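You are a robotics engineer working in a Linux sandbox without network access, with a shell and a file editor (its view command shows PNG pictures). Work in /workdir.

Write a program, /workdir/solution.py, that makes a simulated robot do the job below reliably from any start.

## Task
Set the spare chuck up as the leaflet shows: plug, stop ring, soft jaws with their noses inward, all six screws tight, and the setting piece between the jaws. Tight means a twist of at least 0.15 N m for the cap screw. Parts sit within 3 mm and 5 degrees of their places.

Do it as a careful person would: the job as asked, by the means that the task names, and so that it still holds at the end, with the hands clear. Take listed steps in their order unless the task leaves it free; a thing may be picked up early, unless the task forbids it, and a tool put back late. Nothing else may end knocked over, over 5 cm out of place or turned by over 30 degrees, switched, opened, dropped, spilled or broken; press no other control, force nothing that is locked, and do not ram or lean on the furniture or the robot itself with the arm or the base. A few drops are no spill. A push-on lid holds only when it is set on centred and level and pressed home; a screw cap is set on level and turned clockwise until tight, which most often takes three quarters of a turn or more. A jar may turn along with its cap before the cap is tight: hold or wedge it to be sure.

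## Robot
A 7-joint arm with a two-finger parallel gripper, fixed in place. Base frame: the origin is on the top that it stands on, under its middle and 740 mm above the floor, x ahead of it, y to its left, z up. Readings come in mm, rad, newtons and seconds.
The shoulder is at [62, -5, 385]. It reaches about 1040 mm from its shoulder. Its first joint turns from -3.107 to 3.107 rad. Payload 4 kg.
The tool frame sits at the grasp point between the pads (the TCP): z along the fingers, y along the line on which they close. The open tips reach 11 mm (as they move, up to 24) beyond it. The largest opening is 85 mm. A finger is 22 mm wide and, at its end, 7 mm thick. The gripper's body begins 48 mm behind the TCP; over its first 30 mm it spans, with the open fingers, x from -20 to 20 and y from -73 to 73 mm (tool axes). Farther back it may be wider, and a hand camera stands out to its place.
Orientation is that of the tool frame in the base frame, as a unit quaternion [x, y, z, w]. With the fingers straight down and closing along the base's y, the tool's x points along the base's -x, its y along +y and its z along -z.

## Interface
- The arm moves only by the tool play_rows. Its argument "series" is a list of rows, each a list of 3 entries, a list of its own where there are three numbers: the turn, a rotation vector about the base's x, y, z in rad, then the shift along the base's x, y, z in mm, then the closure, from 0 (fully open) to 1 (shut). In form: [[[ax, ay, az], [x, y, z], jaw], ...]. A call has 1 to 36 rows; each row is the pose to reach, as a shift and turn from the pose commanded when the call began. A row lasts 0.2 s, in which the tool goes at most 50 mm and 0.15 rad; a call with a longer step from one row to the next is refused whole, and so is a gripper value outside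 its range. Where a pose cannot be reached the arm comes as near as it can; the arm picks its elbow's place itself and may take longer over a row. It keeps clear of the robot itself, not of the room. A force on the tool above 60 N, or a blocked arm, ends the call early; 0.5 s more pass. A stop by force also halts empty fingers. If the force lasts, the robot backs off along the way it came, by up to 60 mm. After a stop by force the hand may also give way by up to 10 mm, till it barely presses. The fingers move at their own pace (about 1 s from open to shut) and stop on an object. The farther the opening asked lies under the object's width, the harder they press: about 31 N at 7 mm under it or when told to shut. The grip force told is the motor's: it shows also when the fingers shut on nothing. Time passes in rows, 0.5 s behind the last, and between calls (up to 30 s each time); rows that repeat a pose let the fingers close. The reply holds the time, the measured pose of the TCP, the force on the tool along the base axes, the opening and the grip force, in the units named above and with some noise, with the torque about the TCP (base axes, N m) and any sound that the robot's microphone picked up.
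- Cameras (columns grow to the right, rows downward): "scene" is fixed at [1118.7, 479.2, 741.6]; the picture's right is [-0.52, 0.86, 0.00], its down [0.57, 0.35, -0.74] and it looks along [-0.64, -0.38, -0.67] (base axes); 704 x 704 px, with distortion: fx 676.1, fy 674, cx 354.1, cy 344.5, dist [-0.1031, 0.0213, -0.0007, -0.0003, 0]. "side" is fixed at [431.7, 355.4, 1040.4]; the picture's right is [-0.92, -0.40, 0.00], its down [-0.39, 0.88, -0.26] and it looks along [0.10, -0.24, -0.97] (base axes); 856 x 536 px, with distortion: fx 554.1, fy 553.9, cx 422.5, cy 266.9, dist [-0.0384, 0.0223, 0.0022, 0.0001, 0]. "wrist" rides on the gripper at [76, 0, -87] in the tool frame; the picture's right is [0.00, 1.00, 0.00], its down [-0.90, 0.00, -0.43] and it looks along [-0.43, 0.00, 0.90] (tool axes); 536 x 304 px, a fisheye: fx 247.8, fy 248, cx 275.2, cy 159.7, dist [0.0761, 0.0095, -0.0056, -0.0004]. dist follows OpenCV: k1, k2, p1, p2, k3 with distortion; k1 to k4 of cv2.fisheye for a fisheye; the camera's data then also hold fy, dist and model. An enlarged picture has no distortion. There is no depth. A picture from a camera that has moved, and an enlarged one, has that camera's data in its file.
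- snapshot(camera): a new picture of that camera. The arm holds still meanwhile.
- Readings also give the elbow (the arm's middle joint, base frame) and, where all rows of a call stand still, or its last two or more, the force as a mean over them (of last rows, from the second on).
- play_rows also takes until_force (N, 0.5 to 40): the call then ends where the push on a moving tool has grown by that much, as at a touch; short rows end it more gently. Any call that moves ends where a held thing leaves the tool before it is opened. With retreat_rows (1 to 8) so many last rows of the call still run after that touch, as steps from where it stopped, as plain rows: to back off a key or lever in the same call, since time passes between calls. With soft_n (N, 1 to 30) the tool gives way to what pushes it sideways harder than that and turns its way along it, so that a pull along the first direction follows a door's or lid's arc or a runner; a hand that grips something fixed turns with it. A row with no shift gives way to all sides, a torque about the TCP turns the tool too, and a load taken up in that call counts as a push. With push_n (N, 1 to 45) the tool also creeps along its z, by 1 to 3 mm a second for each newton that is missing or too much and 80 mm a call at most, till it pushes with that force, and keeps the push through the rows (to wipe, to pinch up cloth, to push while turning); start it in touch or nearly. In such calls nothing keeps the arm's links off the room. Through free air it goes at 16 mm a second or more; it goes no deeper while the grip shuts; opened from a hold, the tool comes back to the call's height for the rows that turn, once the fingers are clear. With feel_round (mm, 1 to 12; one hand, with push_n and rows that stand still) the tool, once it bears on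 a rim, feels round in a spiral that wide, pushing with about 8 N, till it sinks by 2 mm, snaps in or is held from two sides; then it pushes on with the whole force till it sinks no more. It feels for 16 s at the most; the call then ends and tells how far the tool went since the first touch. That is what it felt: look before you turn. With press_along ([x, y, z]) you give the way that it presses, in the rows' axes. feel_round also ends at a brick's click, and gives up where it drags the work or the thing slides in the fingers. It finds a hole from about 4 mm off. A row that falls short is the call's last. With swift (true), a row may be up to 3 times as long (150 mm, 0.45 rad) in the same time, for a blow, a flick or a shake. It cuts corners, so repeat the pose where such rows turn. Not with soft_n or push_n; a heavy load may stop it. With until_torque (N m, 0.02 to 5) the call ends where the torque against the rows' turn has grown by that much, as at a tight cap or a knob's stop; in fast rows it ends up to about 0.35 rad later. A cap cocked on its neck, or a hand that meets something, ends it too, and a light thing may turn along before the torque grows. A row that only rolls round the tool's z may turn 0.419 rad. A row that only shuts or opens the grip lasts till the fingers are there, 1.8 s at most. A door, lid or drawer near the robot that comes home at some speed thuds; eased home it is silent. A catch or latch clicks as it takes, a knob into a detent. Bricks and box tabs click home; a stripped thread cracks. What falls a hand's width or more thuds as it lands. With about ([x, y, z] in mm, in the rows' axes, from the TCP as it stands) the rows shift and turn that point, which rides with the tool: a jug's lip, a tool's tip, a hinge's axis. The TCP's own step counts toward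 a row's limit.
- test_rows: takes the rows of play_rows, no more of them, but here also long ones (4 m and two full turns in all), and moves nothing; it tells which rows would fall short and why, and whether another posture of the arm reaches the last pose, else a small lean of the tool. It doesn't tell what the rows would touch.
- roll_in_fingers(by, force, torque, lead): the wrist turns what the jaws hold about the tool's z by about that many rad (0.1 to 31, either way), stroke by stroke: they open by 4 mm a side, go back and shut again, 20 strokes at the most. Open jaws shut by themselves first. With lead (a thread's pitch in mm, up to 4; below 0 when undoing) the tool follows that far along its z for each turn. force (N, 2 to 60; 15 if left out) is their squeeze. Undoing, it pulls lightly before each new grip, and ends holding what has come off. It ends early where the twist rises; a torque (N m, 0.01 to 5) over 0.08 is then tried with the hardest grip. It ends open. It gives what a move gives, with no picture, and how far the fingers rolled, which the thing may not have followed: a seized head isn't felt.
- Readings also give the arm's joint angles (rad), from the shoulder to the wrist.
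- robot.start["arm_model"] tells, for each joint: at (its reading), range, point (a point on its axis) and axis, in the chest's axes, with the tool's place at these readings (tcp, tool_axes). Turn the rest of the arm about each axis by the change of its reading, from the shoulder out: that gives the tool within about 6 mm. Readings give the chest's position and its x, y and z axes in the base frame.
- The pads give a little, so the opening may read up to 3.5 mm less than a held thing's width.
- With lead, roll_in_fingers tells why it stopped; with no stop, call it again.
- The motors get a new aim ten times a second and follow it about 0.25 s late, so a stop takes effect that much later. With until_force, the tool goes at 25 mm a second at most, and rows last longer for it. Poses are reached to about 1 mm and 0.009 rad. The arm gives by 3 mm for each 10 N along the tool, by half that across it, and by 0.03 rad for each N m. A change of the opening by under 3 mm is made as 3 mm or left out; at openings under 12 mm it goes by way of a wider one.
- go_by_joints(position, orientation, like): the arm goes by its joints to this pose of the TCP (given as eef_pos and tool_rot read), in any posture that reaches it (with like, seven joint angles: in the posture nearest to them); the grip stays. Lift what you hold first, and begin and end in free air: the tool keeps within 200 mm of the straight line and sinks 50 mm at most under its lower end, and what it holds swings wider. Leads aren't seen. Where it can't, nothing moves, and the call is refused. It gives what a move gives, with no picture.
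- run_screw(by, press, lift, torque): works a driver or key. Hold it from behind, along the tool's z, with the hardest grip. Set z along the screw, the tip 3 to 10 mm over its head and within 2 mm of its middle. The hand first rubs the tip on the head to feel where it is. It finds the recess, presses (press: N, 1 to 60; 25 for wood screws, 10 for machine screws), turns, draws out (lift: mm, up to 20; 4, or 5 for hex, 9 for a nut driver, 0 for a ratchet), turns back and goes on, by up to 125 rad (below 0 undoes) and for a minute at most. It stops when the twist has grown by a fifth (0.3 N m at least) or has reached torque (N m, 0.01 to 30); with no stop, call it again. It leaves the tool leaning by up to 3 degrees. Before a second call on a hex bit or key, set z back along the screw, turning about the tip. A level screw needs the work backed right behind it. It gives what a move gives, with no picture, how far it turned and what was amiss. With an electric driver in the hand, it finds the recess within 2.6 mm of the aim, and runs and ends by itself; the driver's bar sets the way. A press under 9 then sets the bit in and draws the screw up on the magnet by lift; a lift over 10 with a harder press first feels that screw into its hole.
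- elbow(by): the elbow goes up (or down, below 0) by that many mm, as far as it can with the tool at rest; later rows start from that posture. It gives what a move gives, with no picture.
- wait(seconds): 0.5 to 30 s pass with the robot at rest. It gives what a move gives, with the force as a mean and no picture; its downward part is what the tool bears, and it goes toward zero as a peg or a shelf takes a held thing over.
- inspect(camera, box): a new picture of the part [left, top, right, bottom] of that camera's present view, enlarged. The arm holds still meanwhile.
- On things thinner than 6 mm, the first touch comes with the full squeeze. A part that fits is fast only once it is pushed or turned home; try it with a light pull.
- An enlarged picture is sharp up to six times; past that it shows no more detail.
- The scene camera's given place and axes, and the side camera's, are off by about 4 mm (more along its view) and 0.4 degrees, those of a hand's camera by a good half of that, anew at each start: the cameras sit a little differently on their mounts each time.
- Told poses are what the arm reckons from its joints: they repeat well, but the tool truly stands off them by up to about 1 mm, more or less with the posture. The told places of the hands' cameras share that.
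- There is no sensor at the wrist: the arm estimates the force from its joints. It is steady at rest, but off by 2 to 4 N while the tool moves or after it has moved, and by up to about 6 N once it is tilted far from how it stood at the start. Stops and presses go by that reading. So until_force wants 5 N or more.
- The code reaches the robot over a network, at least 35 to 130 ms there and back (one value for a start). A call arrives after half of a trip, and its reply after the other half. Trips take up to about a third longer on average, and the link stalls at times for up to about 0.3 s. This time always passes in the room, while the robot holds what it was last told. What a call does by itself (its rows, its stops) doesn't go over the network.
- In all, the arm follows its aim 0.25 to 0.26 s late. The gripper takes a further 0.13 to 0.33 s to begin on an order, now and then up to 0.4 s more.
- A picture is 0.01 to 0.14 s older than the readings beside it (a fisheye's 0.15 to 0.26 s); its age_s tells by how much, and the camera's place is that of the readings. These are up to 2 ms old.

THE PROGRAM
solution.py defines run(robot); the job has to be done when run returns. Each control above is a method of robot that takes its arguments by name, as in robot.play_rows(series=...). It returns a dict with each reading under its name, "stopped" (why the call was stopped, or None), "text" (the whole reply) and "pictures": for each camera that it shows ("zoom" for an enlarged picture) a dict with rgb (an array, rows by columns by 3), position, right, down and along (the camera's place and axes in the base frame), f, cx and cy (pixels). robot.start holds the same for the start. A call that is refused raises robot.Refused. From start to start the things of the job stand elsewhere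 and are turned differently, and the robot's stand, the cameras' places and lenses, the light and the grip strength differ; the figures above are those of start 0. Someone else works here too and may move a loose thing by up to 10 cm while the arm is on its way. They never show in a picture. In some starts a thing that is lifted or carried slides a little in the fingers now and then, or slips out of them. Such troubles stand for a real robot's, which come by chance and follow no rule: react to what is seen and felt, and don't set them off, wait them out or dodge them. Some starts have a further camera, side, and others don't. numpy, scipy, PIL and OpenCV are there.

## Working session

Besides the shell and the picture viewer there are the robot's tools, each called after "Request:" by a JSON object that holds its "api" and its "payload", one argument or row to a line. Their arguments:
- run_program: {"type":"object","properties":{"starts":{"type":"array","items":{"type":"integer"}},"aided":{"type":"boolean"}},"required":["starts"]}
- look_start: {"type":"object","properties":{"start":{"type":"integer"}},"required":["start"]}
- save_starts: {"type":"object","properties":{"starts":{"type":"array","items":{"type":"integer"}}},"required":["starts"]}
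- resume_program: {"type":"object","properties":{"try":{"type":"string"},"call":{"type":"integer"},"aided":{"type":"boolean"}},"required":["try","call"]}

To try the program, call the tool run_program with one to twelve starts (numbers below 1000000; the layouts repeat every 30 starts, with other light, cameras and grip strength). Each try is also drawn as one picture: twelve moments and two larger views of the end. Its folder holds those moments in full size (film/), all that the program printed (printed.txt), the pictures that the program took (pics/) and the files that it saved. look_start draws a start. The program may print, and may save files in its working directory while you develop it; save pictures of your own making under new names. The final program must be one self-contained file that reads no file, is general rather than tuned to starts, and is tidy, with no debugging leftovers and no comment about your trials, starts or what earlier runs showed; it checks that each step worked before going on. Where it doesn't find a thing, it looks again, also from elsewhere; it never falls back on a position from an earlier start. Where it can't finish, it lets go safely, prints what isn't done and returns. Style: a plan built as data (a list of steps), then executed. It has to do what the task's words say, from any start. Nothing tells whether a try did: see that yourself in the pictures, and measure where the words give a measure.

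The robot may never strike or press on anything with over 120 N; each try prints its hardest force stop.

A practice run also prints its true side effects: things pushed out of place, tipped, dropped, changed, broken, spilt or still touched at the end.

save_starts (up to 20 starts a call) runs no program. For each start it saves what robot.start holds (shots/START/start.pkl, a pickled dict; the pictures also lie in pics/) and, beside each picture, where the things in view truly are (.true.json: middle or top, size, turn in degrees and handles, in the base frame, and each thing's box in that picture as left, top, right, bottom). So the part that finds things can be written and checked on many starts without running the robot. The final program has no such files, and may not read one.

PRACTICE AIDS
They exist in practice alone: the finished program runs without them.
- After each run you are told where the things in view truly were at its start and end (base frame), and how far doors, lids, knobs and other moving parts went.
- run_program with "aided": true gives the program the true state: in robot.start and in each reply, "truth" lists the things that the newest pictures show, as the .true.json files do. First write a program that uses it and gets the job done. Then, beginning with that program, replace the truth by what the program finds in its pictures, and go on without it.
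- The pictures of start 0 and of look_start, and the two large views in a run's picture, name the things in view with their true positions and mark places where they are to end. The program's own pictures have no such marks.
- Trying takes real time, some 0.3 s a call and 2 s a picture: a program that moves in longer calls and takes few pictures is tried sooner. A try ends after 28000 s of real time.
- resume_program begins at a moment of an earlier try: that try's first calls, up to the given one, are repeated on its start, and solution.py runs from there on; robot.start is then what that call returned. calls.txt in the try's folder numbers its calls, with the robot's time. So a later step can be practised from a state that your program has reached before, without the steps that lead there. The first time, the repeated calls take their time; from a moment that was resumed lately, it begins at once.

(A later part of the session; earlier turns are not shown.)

```bash
cd /workdir && cat src/c_vision.py src/d_arm.py
```

```text
# ---------------------------------------------------------------- pictures

def camera_pose(picture):
    axes = np.array([picture["right"], picture["down"], picture["along"]]).T
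    return pose(picture["position"], rot(rotvec(axes)))


def raw_pixels(picture, points):
    """Where points, given in the camera's frame, lie in its own distorted picture."""
    matrix = np.array([[picture["f"], 0, picture["cx"]], [0, picture.get("fy", picture["f"]), picture["cy"]], [0, 0, 1]])
    project = cv2.fisheye.projectPoints if picture.get("model") == "fisheye" else cv2.projectPoints
    distortion = np.array(picture.get("dist", np.zeros(4)), float)
    return project(np.reshape(points, (-1, 1, 3)), np.zeros(3), np.zeros(3), matrix, distortion)[0].reshape(-1, 2)


def sample(image, pixels):
    flat = np.ascontiguousarray(pixels, np.float32).reshape(-1, pixels.shape[-2], 2)
    values = cv2.remap(image, flat, None, cv2.INTER_LINEAR, borderMode=cv2.BORDER_REPLICATE)
    return values.reshape(pixels.shape[:-1] + image.shape[2:])


class View:
    """A picture without distortion, with the pose of its camera and the parts of the hand that hide things in it."""

    def __init__(self, picture):
        self.pose, self.screens = camera_pose(picture), []
        self.focal = np.array([picture["f"], picture.get("fy", picture["f"])])
        self.centre = np.array([picture["cx"], picture["cy"]]) - 0.5
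        self.rgb = np.ascontiguousarray(picture["rgb"])
        if "dist" in picture:
            matrix = np.vstack([np.c_[np.diag(self.focal), self.centre], Z])
            self.rgb = cv2.undistort(self.rgb, matrix, np.array(picture["dist"], float))
        self.size = np.array(self.rgb.shape[1::-1])
        self.tones = cv2.GaussianBlur(16 * np.sqrt(self.rgb.astype(np.float32)), (0, 0), 0.9)

    def colours(self):
        return colour_map(self)

    @property
    def eye(self):
        return self.pose[:3, 3]

    def project(self, points):
        local = (points - self.eye) @ self.pose[:3, :3]
        return local[..., :2] / np.maximum(local[..., 2:], 1.0) * self.focal + self.centre

    def on_plane(self, pixels, height):
        rays = np.c_[(pixels - self.centre) / self.focal, np.ones(len(pixels))] @ self.pose[:3, :3].T
        return self.eye + rays * (height - self.eye[2]) / np.minimum(rays[:, 2:], -1e-3)

    def shows(self, pixels, margin=2):
        return ((pixels > margin) & (pixels < self.size - 1 - margin)).all(axis=-1)

    def scale(self, point):
        """Pixels to the mm at that point."""
        return self.focal[0] / max((point - self.eye) @ self.pose[:3, 2], 1.0)

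    def normals(self, points, tangents):
        along = unit(self.project(points + 0.1 * tangents) - self.project(points))
        return along[..., ::-1] * (-1, 1)

    def edge_field(self, blur):
        """For each pixel a tensor that gives the strength, up to about 1, of an edge in any direction."""
        smooth = cv2.GaussianBlur(self.tones, (0, 0), max(0.5 * blur, 0.3))
        gx, gy = (cv2.Sobel(smooth, cv2.CV_32F, *order, scale=max(blur, 2.0) / 16) for order in ((1, 0), (0, 1)))
        tensor = np.dstack([(gx * gx).sum(axis=2), (gx * gy).sum(axis=2), (gy * gy).sum(axis=2)])
        return tensor / (tensor[..., :1] + tensor[..., 2:] + 12.0 ** 2)

    def nearest_edges(self, points, tangents, reach):
        """Searches across each model edge; gives the pixel found, the normal, and whether an edge is there."""
        pixels, normals = self.project(points), self.normals(points, tangents)
        count = max(4, int(2 * reach * self.scale(points.mean(axis=0))))
        steps = 0.5 * np.arange(-count - 2, count + 3)
        across = pixels[:, None] + steps[:, None] * normals[:, None]
        along = (normals[:, ::-1] * (1, -1))[:, None]
        profile = sum(sample(self.tones, across + side * along) for side in (-1.5, 0, 1.5)) / 3
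        slope = np.linalg.norm(profile[:, 2:] - profile[:, :-2], axis=2)
        before, peak, after, steps = slope[:, :-2], slope[:, 1:-1], slope[:, 2:], steps[2:-2]
        worth = np.where((peak >= before) & (peak > after), np.sqrt(peak), 0) * (1 - 0.6 * (steps / steps[-1]) ** 2)
        best = np.arange(len(points)), worth.argmax(axis=1)
        bend = np.minimum(before[best] - 2 * peak[best] + after[best], -1e-6)
        offset = steps[best[1]] + np.clip(0.25 * (before[best] - after[best]) / bend, -0.5, 0.5)
        found = (worth[best] > 0) & (peak[best] > 2.5) & self.shows(pixels)
        return pixels + offset[:, None] * normals, normals, found


Fit = namedtuple("Fit", "pose quality")
ON_A_TOP = np.array([20, 20, 0.01, 0.0005, 0.0005, 0.5])


def best_guesses(view, shape, guesses, shifts, blur, screens=(), keep=3):
    """Tries each guessed pose at each shift and gives those whose edges fall best on the picture's."""
    field = view.edge_field(blur * view.scale(carry(guesses[0], shape.middle)))
    ranked = []
    for guess in guesses:
        points, tangents = shape.visible(guess, view.eye, [*view.screens, *screens])
        if len(points) < 8:
            continue
        stride = 1 + len(points) // 160
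        points, tangents = carry(guess, points[::stride]), tangents[::stride] @ guess[:3, :3].T
        u, v = view.normals(points, tangents).T
        pixels = view.project(points + shifts[:, None])
        tensor = sample(field, pixels)
        across = tensor[..., 0] * u * u + 2 * tensor[..., 1] * u * v + tensor[..., 2] * v * v
        scores = ((1.5 * across - 0.5 * (tensor[..., 0] + tensor[..., 2])) * view.shows(pixels)).mean(axis=1)
        ranked.append((scores.max(), shifted(guess, shifts[scores.argmax()])))
    return [guess for _, guess in sorted(ranked, key=lambda entry: -entry[0])[:keep]]


def grid(first, second, reach, step):
    """Shifts that cover a disc in the plane of two directions."""
    steps = step * np.arange(-int(reach / step), int(reach / step) + 1)
    return np.array([a * first + b * second for a in steps for b in steps if np.hypot(a, b) <= reach + 1e-6])


def softened(misses, scale):
    """Residuals in which stray edges count for little."""
    return np.sign(misses) * scale * np.sqrt(np.log1p((misses / scale) ** 2))


def refine(views, shape, guess, freedom=ON_A_TOP, axes=np.eye(3), screens=(), reaches=(2.0, 1.2, 0.7, 0.5)):
    """Fits the shape's edges to the pictures. Freedom: how far it may shift along and turn about the axes."""
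    pivot = carry(guess, shape.middle)
    grain = max(1.0, 3.0 / max(view.scale(pivot) for view in views))
    change, quality = np.zeros(6), 0.0

    def moved(by):
        return shifted(turned(guess, axes @ by[3:], pivot), axes @ by[:3])

    for reach in reaches:
        place, matches, expected = moved(change), [], 0
        for view in views:
            points, tangents = shape.visible(place, view.eye, [*view.screens, *screens])
            if len(points):
                pixels, normals, found = view.nearest_edges(carry(place, points), tangents @ place[:3, :3].T, reach * grain)
                matches.append((view, points[found], pixels[found], normals[found] / view.scale(pivot)))
                expected += len(points)
        if sum(len(match[1]) for match in matches) < 10:
            return Fit(place, 0.0)

        def misses(by):
            frame = moved(by)
            return np.concatenate([((view.project(carry(frame, points)) - pixels) * normals).sum(axis=1)
                                   for view, points, pixels, normals in matches])

        change = least_squares(lambda by: np.append(softened(misses(by), 0.25 * reach * grain), 0.4 * by / freedom), change,
                               x_scale=[1, 1, 1, 0.03, 0.03, 0.03], max_nfev=8).x
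        quality = (np.abs(misses(change)) < 0.25 * grain).sum() / expected
    return Fit(moved(change), quality)


# ---------------------------------------------------------------- the arm

FINGERS_DOWN = np.diag([-1.0, 1.0, -1.0])
ROBOT_STAND = [box((-112, -127, 66), (112, 217, 102)), lathe((112, 0), (112, 70), sides=16),
               lathe((52, 100), (52, 440), sides=12) + (60, 0, 0), lathe((55, 100), (55, 1200), sides=12) + (-50, 165, 0)]


def tip_reach(opening):
    """How far the finger tips stand beyond the TCP; they swing on links of 57 mm."""
    return np.sqrt(57.15 ** 2 - (opening / 2 - 5) ** 2) - 32.7


def hand_axes(yaw, tilt=0.0):
    """Fingers down and the camera looking along yaw; a tilt leans the fingers to the camera's side."""
    return rot(yaw * Z) @ FINGERS_DOWN @ rot(tilt * Y)


def skin(low, high, spacing):
    """Points on the faces of a box."""
    ticks = [np.linspace(a, b, int(np.ceil(abs(b - a) / spacing)) + 1) for a, b in zip(low, high)]
    points = np.array(list(itertools.product(*ticks)))
    return points[((points == low) | (points == high)).any(axis=1)]


HAND_BODY = np.vstack([skin((-20, -73, -80), (20, 73, -48), 16), skin((-44, -24, -115), (-20, 24, -70), 14),
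                       skin((64, -15, -120), (100, 15, -82), 13), skin((30, -48, -175), (74, 48, -140), 16),
                       lathe(*[(41, z) for z in range(-92, -210, -14)], sides=16),
                       lathe(*[(52, z) for z in range(-210, -340, -30)], sides=12)])
PAD = np.vstack([skin((-11, 0, -18), (11, 7, 0), 5.5), skin((-12, 0, -38), (12, 12, -22), 8)])
KNUCKLE = skin((-19, 2, -62), (19, 31, -41), 12)


def hand_points(opening):
    """Points all over the hand, in the tool frame."""
    finger = np.vstack([PAD, KNUCKLE]) + (0, opening / 2, tip_reach(opening))
    return np.vstack([finger, finger * (1, -1, 1), HAND_BODY])


def hand_screens(opening, tool):
    """The fingers and the palm as bodies that hide things from a camera."""
    finger = np.vstack([box((-11.5, 0.1, -38), (11.5, 7.5, 0.5)), box((-13, 3, -50), (13, 14, -30))]) + (0, opening / 2, tip_reach(opening))
    return [Solid(carry(tool, corners)) for corners in (finger, finger * (1, -1, 1), box((-20, -73, -110), (20, 73, -48)))]


class Linkage:
    """The arm as shoulder, elbow and wrist, for planning."""

    def __init__(self, start):
        model = start["arm_model"]
        points = np.array(model["point"])
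        self.shoulder = start["chest position"] + points[0] * (1, 1, 0) + points[1] * Z
        self.upper, self.fore, self.hand = (np.linalg.norm(b - a) for a, b in
                                            ((points[1], points[3]), (points[3], points[5]), (points[5], model["tcp"])))
        self.low, self.high = np.array(model["range"]).T

    def forward(self, joints):
        upper = Rotation.from_euler("ZY", joints[:2]).as_matrix()
        fore = upper @ Rotation.from_euler("ZY", (-joints[2], joints[3])).as_matrix()
        hand = fore @ Rotation.from_euler("ZYZ", (-joints[4], joints[5], np.pi - joints[6])).as_matrix()
        return pose(self.shoulder + self.upper * upper[:, 2] + self.fore * fore[:, 2] + self.hand * hand[:, 2], hand)

    def posture(self, tool, spare=3.0):
        """Joint angles for the pose with the elbow as nearly on top as may be, or None if it is out of reach."""
        wrist = tool[:3, 3] - self.hand * tool[:3, 2] - self.shoulder
        span = np.linalg.norm(wrist)
        longest, shortest = (np.hypot(self.upper + self.fore * np.cos(bend), self.fore * np.sin(bend))
                             for bend in (self.low[3], self.high[3]))
        if not shortest + spare < span < longest - spare:
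            return None
        bend = np.arccos((span ** 2 - self.upper ** 2 - self.fore ** 2) / (2 * self.upper * self.fore))
        lift = np.arctan2(self.fore * np.sin(bend), self.upper + self.fore * np.cos(bend))
        on_top = rot(lift * unit(np.cross(wrist, Z))) @ unit(wrist)
        for swivel in (0, 0.25, -0.25, 0.5, -0.5):
            elbow = rot(swivel * unit(wrist)) @ on_top
            first = heading(elbow), angle_between(Z, elbow)
            upper = Rotation.from_euler("ZY", first).as_matrix()
            third = -heading(upper.T @ (wrist - self.upper * elbow))
            rest = (upper @ Rotation.from_euler("ZY", (-third, bend)).as_matrix()).T @ tool[:3, :3]
            fifth, sixth = heading(rest[:, 2]), angle_between(Z, rest[:, 2])
            if abs(fifth) > np.pi / 2:
                fifth, sixth = wrap(fifth + np.pi), -sixth
            last = heading((Rotation.from_euler("ZY", (fifth, sixth)).as_matrix().T @ rest)[:, 0])
            joints = np.array([*first, third, bend, -fifth, sixth, wrap(np.pi - last)])
            margin = np.array([0.1, 0.1, 0.1, 0, 0.1, 0.1, 0.2])
            if (joints > self.low + margin).all() and (joints < self.high - margin).all():
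                return joints
        return None


class Arm:
    """Moves to absolute poses and takes pictures."""

    def __init__(self, robot):
        self.robot = robot
        self.linkage = Linkage(robot.start)
        self.cameras = robot.start["pictures"]
        self.take(robot.start)
        self.aim = self.tool
        self.mount = self.told_mount = inverse(self.tool) @ camera_pose(self.cameras["wrist"])
        self.closure = 1 - min(self.opening / 85, 1)
        self.corrections = {camera: np.zeros(3) for camera in self.cameras if camera != "wrist"}

    def take(self, reading):
        self.reading = reading
        self.tool = pose(reading["eef_pos"], Rotation.from_quat(reading["tool_rot"]).as_matrix())
        self.joints = np.array(reading["joint angles"])
        self.opening = reading["grip_width"]
        self.settled = False

    def call(self, control, aim, **arguments):
        """Runs a control; the aim is the pose that it leaves commanded. Gives the reason if it was stopped."""
        try:
            self.take(getattr(self.robot, control)(**arguments))
        except self.robot.Refused as refusal:
            raise Trouble(f"the robot refused {control}: {refusal}") from None
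        self.aim = self.tool if self.reading["stopped"] else aim
        return self.reading["stopped"]

    def play(self, poses, rests=0, **options):
        """Goes through the poses, one to a row, and stays at the last one for some more rows."""
        poses = poses + poses[-1:] * rests
        for first in range(0, len(poses), 36):
            part, rows, turn = poses[first:first + 36], [], np.zeros(3)
            for frame in part:
                short = rotvec(frame[:3, :3] @ self.aim[:3, :3].T)
                turn = min(short, short - 2 * np.pi * unit(short), key=lambda way: np.linalg.norm(way - turn))
                rows.append([turn.tolist(), (frame[:3, 3] - self.aim[:3, 3]).tolist(), self.closure])
            stopped = self.call("play_rows", part[-1], series=rows, **options)
            if stopped:
                return stopped
        self.settled = rests > 0
        return None

    def move(self, *goals, speed=150, **options):
        """Goes straight from each pose to the next."""
        poses = []
        for start, goal in zip((self.aim, *goals), goals):
            distance, angle = gap(start, goal)
            count = int(np.ceil(max(distance / (0.2 * speed), angle / 0.1, 1)))
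            poses += [between(start, goal, row / count) for row in range(1, count + 1)]
        return self.play(poses, **options)

    def feel_to(self, *goals, force=8, speed=25):
        """Goes slowly, up to a touch on the last stretch; tells whether there was one."""
        start, goal = (self.aim, *goals)[-2:]
        stopped = self.move(*goals, speed=speed, until_force=force)
        if stopped:
            way = goal[:3, 3] - start[:3, 3]
            on_line = between(start, goal, (self.tool[:3, 3] - start[:3, 3]) @ way / (way @ way))
            if gap(on_line, self.tool)[0] < 1.5:
                self.aim = on_line
        return bool(stopped)

    def swing_to(self, goal, joints, halvings=2):
        """Goes by the joints, and in shorter stretches where the robot refuses the whole."""
        quaternion = Rotation.from_matrix(goal[:3, :3]).as_quat()
        try:
            return self.call("go_by_joints", goal, position=goal[:3, 3].tolist(), orientation=quaternion.tolist(), like=joints.tolist())
        except Trouble:
            if not halvings:
                raise
        middle = (self.joints + joints) / 2
        return self.swing_to(self.linkage.forward(middle), middle, halvings - 1) or self.swing_to(goal, joints, halvings - 1)

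    def grip(self, opening):
        self.closure = float(np.clip(1 - opening / 85, 0, 1))
        self.call("play_rows", self.aim, series=[[[0, 0, 0], [0, 0, 0], self.closure]])
        self.settled = True

    def rest(self):
        self.call("wait", self.aim, seconds=0.5)
        self.settled = True

    def view(self, picture, camera):
        """The picture with the best known pose of its camera."""
        view = View(picture)
        if camera == "wrist":
            view.tool = self.tool = pose(self.tool[:3, 3], view.pose[:3, :3] @ self.told_mount[:3, :3].T)
            view.pose, view.screens = self.tool @ self.mount, hand_screens(self.opening, self.tool)
        else:
            view.pose = shifted(view.pose, self.corrections[camera])
        return view

    def snapshot(self, camera):
        return self.view(self.robot.snapshot(camera=camera)["pictures"][camera], camera)

    def look(self, point, radius, camera="wrist"):
        """An enlarged picture of a ball round the point, or of the nearest place that the camera sees."""
        picture = self.cameras[camera]
        if not self.settled:
            self.rest()
        frame = self.tool @ self.mount if camera == "wrist" else shifted(camera_pose(picture), self.corrections[camera])
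        local, size = carry(inverse(frame), point), np.array(picture["rgb"].shape[1::-1])
        pixel = np.clip(raw_pixels(picture, local)[0], 0, size)
        half = max(picture["f"] * np.arctan2(radius, np.linalg.norm(local)), 30)
        edges = *np.maximum(pixel - half, 0), *np.minimum(pixel + half, size)
        return self.view(self.robot.inspect(camera=camera, box=[int(edge) for edge in edges])["pictures"]["zoom"], camera)


def calibrate(views, chuck, mount):
    """Fits the chuck's pose and the true place of the hand's camera to pictures from several sides."""
    freedom = np.array([20, 20, 0.02, 0.004, 0.004, 0.5, 3, 3, 3, 0.006, 0.006, 0.006])
    change = np.zeros(12)

    def apply(by):
        true_mount = mount @ pose(by[6:9], rot(by[9:]))
        for view in views:
            view.pose = view.tool @ true_mount
        return shifted(turned(chuck, by[3:6], carry(chuck, FACE * Z)), by[:3]), true_mount

    for reach in (4.0, 3.0, 2.0, 1.2, 0.8, 0.8):
        place, matches, expected = apply(change)[0], [], 0
        for view in views:
            points, tangents = CHUCK.visible(place, view.eye)
            pixels, normals, found = view.nearest_edges(carry(place, points), tangents @ place[:3, :3].T, reach)
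            matches.append((view, points[found], pixels[found], normals[found] / view.scale(carry(place, FACE * Z))))
            expected += len(points)

        def misses(by):
            frame = apply(by)[0]
            return np.concatenate([((view.project(carry(frame, points)) - pixels) * normals).sum(axis=1)
                                   for view, points, pixels, normals in matches])

        change = least_squares(lambda by: np.append(softened(misses(by), 0.25 * reach), 0.4 * by / freedom), change,
                               x_scale=[1, 1, 1, 0.01, 0.01, 0.01] * 2, max_nfev=10).x
    quality = (np.abs(misses(change)) < 0.4).sum() / expected
    return (*apply(change), quality)
```

```bash
cd /workdir && cat src/e_finding.py src/f_planning.py
```

```text
# ---------------------------------------------------------------- finding things

BENCH_TINT = np.array([0.25, -0.28])               # log(red / green), log(blue / green)
TINTS = {"bench": (0, 0), "steel": (-0.24, 0.27), "blue": (-0.66, 0.74), "red": (1.1, -0.1),
         "orange": (0.43, -0.48), "brass": (-0.04, -0.53), "other": (-0.55, 0.1)}
COLOURS = [*TINTS, "black"]

Sighting = namedtuple("Sighting", "stance pose score")


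def colour_map(view):
    """Names each pixel's colour, judged against the bench's in the same picture."""
    light = np.log(cv2.GaussianBlur(view.rgb.astype(np.float32), (0, 0), 0.8) + 4)
    tints = light[..., [0, 2]] - light[..., 1:2]
    bench, brightness = BENCH_TINT, np.log(95)
    for window in (0.12, 0.08):
        near = np.linalg.norm(tints - bench, axis=2) < window
        if near.mean() > 0.03:
            bench, brightness = np.median(tints[near], axis=0), np.median(light[..., 1][near])
    names = np.argmin([np.linalg.norm(tints - bench - tint, axis=2) for tint in TINTS.values()], axis=0)
    dark = np.isin(names, [COLOURS.index("steel"), COLOURS.index("other")]) & (light[..., 1] < brightness - 0.3)
    return np.where(dark, COLOURS.index("black"), names)


def share(view, points, colour):
    """Which part of the points, along their last but one axis, has that colour in the picture."""
    pixels = view.project(points)
    columns, rows = np.moveaxis(np.clip(pixels.round(), 0, view.size - 1).astype(int), -1, 0)
    shown = view.shows(pixels, 0)
    return ((view.colours[rows, columns] == COLOURS.index(colour)) & shown).sum(axis=-1) / np.maximum(shown.sum(axis=-1), 0.6 * shown.shape[-1])


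def colour_score(view, stance, places, yaw):
    """How well the colours fit the thing standing on the bench at each of the places."""
    top, rim, ground = (places[:, None] + points @ rot(yaw * Z).T for points in (stance.top, stance.rim, stance.ground))
    return share(view, top, stance.colour) * (1 - share(view, rim, stance.colour)) * np.minimum(share(view, ground, "bench") / 0.3, 1)


def in_sight(view, points, screens):
    return view.shows(view.project(points)) & unhidden(points, view.eye, [*view.screens, *screens])


def yaws(stance, step):
    span = 2 * np.pi / stance.turns
    return np.linspace(0, span, max(1, round(span / step)), endpoint=False)


def under_colour(view, colour, height, step, centre, reach):
    """Places on the bench, near the centre, over which that colour would lie if it were at that height."""
    pixels = np.argwhere(view.colours[::2, ::2] == COLOURS.index(colour))[:, ::-1] * 2.0
    places = np.unique((view.on_plane(pixels, height) / step).round(), axis=0) * (step, step, 0)
    return places[np.linalg.norm((places - centre)[:, :2], axis=1) < reach]


def colour_peaks(view, stance, centre, reach, screens):
    """Level poses at which the colours suggest the thing, the likeliest first."""
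    step, height = stance.half.min() / 3, stance.top[:, 2].mean()
    places = under_colour(view, stance.colour, height, step, centre, reach)
    places = places[in_sight(view, places + height * Z, screens)]
    if not len(places):
        return []
    turns = yaws(stance, 15 * DEG)
    scores = np.array([colour_score(view, stance, places, yaw) for yaw in turns])
    best, peaks = scores.max(axis=0), []
    while len(peaks) < 8 and best.max() > 0.25:
        at = best.argmax()
        peaks.append(level(*places[at], turns[scores[:, at].argmax()]))
        best[np.linalg.norm(places - places[at], axis=1) < 1.2 * stance.half.max()] = 0
    return peaks


def pin_down(view, stance, guess, reach, screens=(), turning=True):
    """The best fit of a resting thing's edges within some reach of a guessed level pose."""
    blur = max(0.8, reach / 6, 1.5 / view.scale(guess[:3, 3]))
    turns = yaws(stance, min(2 * blur / stance.half.max(), 0.2)) if turning else [0.0]
    guesses = best_guesses(view, stance.shape, [guess @ level(0, 0, 0, yaw) @ stance.rest for yaw in turns],
                           grid(X, Y, reach, blur / 1.5), blur, screens, keep=4)
    fits = [refine([view], stance.shape, start, screens=screens) for start in guesses]
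    return max(fits, key=lambda fit: fit.quality, default=Fit(guess @ stance.rest, 0.0))


def footing(stance, place):
    """The level pose on the bench under a resting thing."""
    frame = place @ inverse(stance.rest)
    return level(*frame[:2, 3], 0, heading(frame[:3, 0]))


def sightings(view, stance, centre, reach, screens=()):
    """Where the picture shows things in this stance, the surest first."""
    found = []
    for peak in colour_peaks(view, stance, centre, reach, screens):
        fit = pin_down(view, stance, peak, 0.6 * stance.half.min() + 3, screens)
        foot = footing(stance, fit.pose)
        score = fit.quality * colour_score(view, stance, foot[None, :3, 3], heading(foot[:3, 0]))[0]
        found.append(Sighting(stance, fit.pose, score))
    return sorted(found, key=lambda sighting: -sighting.score)


def find_leaflet(view, centre):
    """The leaflet's pose and how well its drawings and its lower edge fit there."""
    anchor = LEAFLET_SPOTS[0][1][0]
    places = under_colour(view, "brass", anchor[2], 4, centre, 600)
    best = Fit(None, 0.0)
    for yaw in np.arange(0, 360, 1.5) * DEG if len(places) else ():
        origins = places - rot(yaw * Z) @ (anchor * (1, 1, 0))
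        scores = np.prod([(share(view, origins[:, None] + spots @ rot(yaw * Z).T, colour) + 0.2) / 1.2
                          for colour, spots in LEAFLET_SPOTS], axis=0)
        if scores.max() > best.quality:
            best = Fit(level(*origins[scores.argmax()], yaw), scores.max())
    return best


def fit_in_fingers(view, shape, expected, tool):
    """Fits a held thing, which may have slid and turned in the plane of the pads."""
    across, closing, along = tool[:3, :3].T
    guesses = [turned(expected, degrees * DEG * closing, carry(tool, 15 * Z)) for degrees in np.arange(-16, 16.1, 2)]
    guesses = [expected, *best_guesses(view, shape, guesses, grid(across, along, 10, 1.0), 1.2, keep=2)]
    fits = [refine([view], shape, guess, np.array([3, 0.5, 3, 0.01, 0.1, 0.01]), tool[:3, :3]) for guess in guesses]
    return max(fits, key=lambda fit: fit.quality + 0.08 * (fit is fits[0]))

# ---------------------------------------------------------------- what stands where, and how to take hold of it

STAND_OFF = 45.0                                   # from where the hand looks at a thing to where it grips it
TILTS = [sign * degrees * DEG for degrees in (6, 12, 18, 24, 30, 38, 46, 54) for sign in (1, -1)] + [0.0]

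# A way to hold a thing: the tool's pose in the thing's frame, the width gripped, the opening to come in with,
# and a rank that is higher for a poorer hold.
Hold = namedtuple("Hold", "tool width opening rank")

# Where a thing is to go: it is guided over the last `entry` mm and let go `drop` mm over its place.
# `turns` counts the turns about the vertical that are as good as this one.
Seat = namedtuple("Seat", "shape place turns entry drop")


def variants(seat):
    return [turned(seat.place, 2 * np.pi * k / seat.turns * Z, carry(seat.place, seat.shape.middle * Z)) for k in range(seat.turns)]


@functools.cache
def holds(stance):
    """All ways to hold a thing that rests like this; the pads close level and may lean along their width."""
    found = []
    for (rank, grip), tilt in itertools.product(enumerate(stance.grips), TILTS):
        sine, cosine = abs(np.sin(tilt)), np.cos(tilt)
        from_end = max((grip.depth - 11 * sine) / cosine, 0.6 * grip.depth)
        off_middle = np.sign(tilt) * (11 - (grip.depth - from_end * cosine) / max(sine, 1e-6))
        for way in grip.ways or np.arange(24) * 15 * DEG:
            axes = hand_axes(way - np.pi / 2, tilt)
            tool = pose(carry(stance.rest, grip.point) + axes @ (off_middle, 0, from_end - tip_reach(grip.width)), axes)
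            opening = min(grip.width + (9 if grip.width < 15 else 14), 85)
            found.append(Hold(inverse(stance.rest) @ tool, grip.width, opening, 2 * rank))
    return found


def backed(tool, distance):
    return shifted(tool, -distance * tool[:3, 2])


def strain(linkage, tool):
    """How awkward a pose is for the arm; infinite where it is out of reach."""
    joints = linkage.posture(tool)
    if joints is None:
        return np.inf
    tilt = angle_between(-Z, tool[:3, 2]) * (1.3 if tool[2, 0] > 0 else 1)
    return tilt / (8 * DEG) + 8 * max(0.6 - joints[3], joints[3] - 2.48, 0) + 0.3 * abs(joints[6]) + abs(joints[2])


def crowding(linkage, stations, bodies):
    """How tight it is for the hand at these (pose, opening); infinite where it does not fit or reach."""
    hand = np.vstack([carry(tool, hand_points(opening)) for tool, opening in stations])
    if hand[:, 2].min() < 1 or any(linkage.posture(tool) is None for tool, _ in stations[1:]):
        return np.inf
    room = clearance(hand, bodies, 10)
    return (10 - room) ** 2 / 25 if room > 0.8 else np.inf


def cheapest(options, rough_cost, further_cost):
    """The option with the least sum of two costs, or None; the second is only worked out where it can matter."""
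    best, least = None, np.inf
    for cost, option in sorted(((rough_cost(option), option) for option in options), key=lambda entry: entry[0]):
        if cost >= least:
            break
        cost += further_cost(option)
        if cost < least:
            best, least = option, cost
    return best


def best_variant(linkage, seat, hold, bodies):
    """The turn of the seat that is handiest with this hold, or None."""
    def tool(place, height):
        return shifted(place, (seat.drop + height) * Z) @ hold.tool

    return cheapest(variants(seat), lambda place: strain(linkage, tool(place, 0)), lambda place: crowding(
        linkage, [(tool(place, 0), hold.width), (tool(place, 0), hold.width + 7), (tool(place, STAND_OFF), hold.width + 7)], bodies))


def choose_hold(linkage, sighting, seat, bodies, near):
    """The handiest hold that also serves the seat, or None; holds turned like the pose `near` are preferred."""
    def rough_cost(hold):
        tool = sighting.pose @ hold.tool
        return hold.rank + strain(linkage, tool) + 0.5 * min(gap(tool, near)[1], 1)

    def further_cost(hold):
        tool = sighting.pose @ hold.tool
        cost = crowding(linkage, [(tool, hold.opening), (tool, hold.width), (backed(tool, 15), hold.opening),
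                                  (backed(tool, STAND_OFF), hold.opening), (shifted(tool, 40 * Z), hold.width)], bodies)
        return cost if cost < np.inf and best_variant(linkage, seat, hold, bodies) is not None else np.inf

    return cheapest(holds(sighting.stance), rough_cost, further_cost)


class Bench:
    """What is known of the things on the bench."""

    def __init__(self):
        self.fixed = [Solid(corners) for corners in ROBOT_STAND]
        self.fitted = []
        self.loose = []

    def bodies(self, without=()):
        others = [seen for seen in self.loose if not any(seen is left_out for left_out in without)]
        return self.fixed + self.fitted + [body for seen in others for body in seen.stance.shape.bodies(seen.pose)]

    def known(self, name):
        """The sightings of things with this name: upright ones first, then the surest."""
        found = [seen for seen in self.loose if seen.stance.name == name]
        return sorted(found, key=lambda seen: (seen.score < 0.4, not seen.stance.upright, -seen.score))

    def forget(self, sighting):
        self.loose = [seen for seen in self.loose if seen is not sighting]

    def note(self, sighting):
        """Takes in a sighting, unless a surer one fills its place."""
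        def covers(one, other):
            top = carry(inverse(footing(other.stance, other.pose)) @ footing(one.stance, one.pose), one.stance.top)
            return (np.abs(top[:, :2]) < 0.8 * other.stance.half).all(axis=1).any()

        rivals = [seen for seen in self.loose if covers(seen, sighting) or covers(sighting, seen)]
        if all(seen.score < sighting.score for seen in rivals):
            self.loose = [seen for seen in self.loose if not any(seen is rival for rival in rivals)] + [sighting]

    def scan(self, view, stances, centre):
        for stance in stances:
            for sighting in sightings(view, stance, centre, 600, self.bodies(without=self.known(stance.name))):
                if sighting.score > 0.3 and clearance(carry(sighting.pose, [stance.shape.middle]), self.fixed) > 2:
                    self.note(sighting)
```

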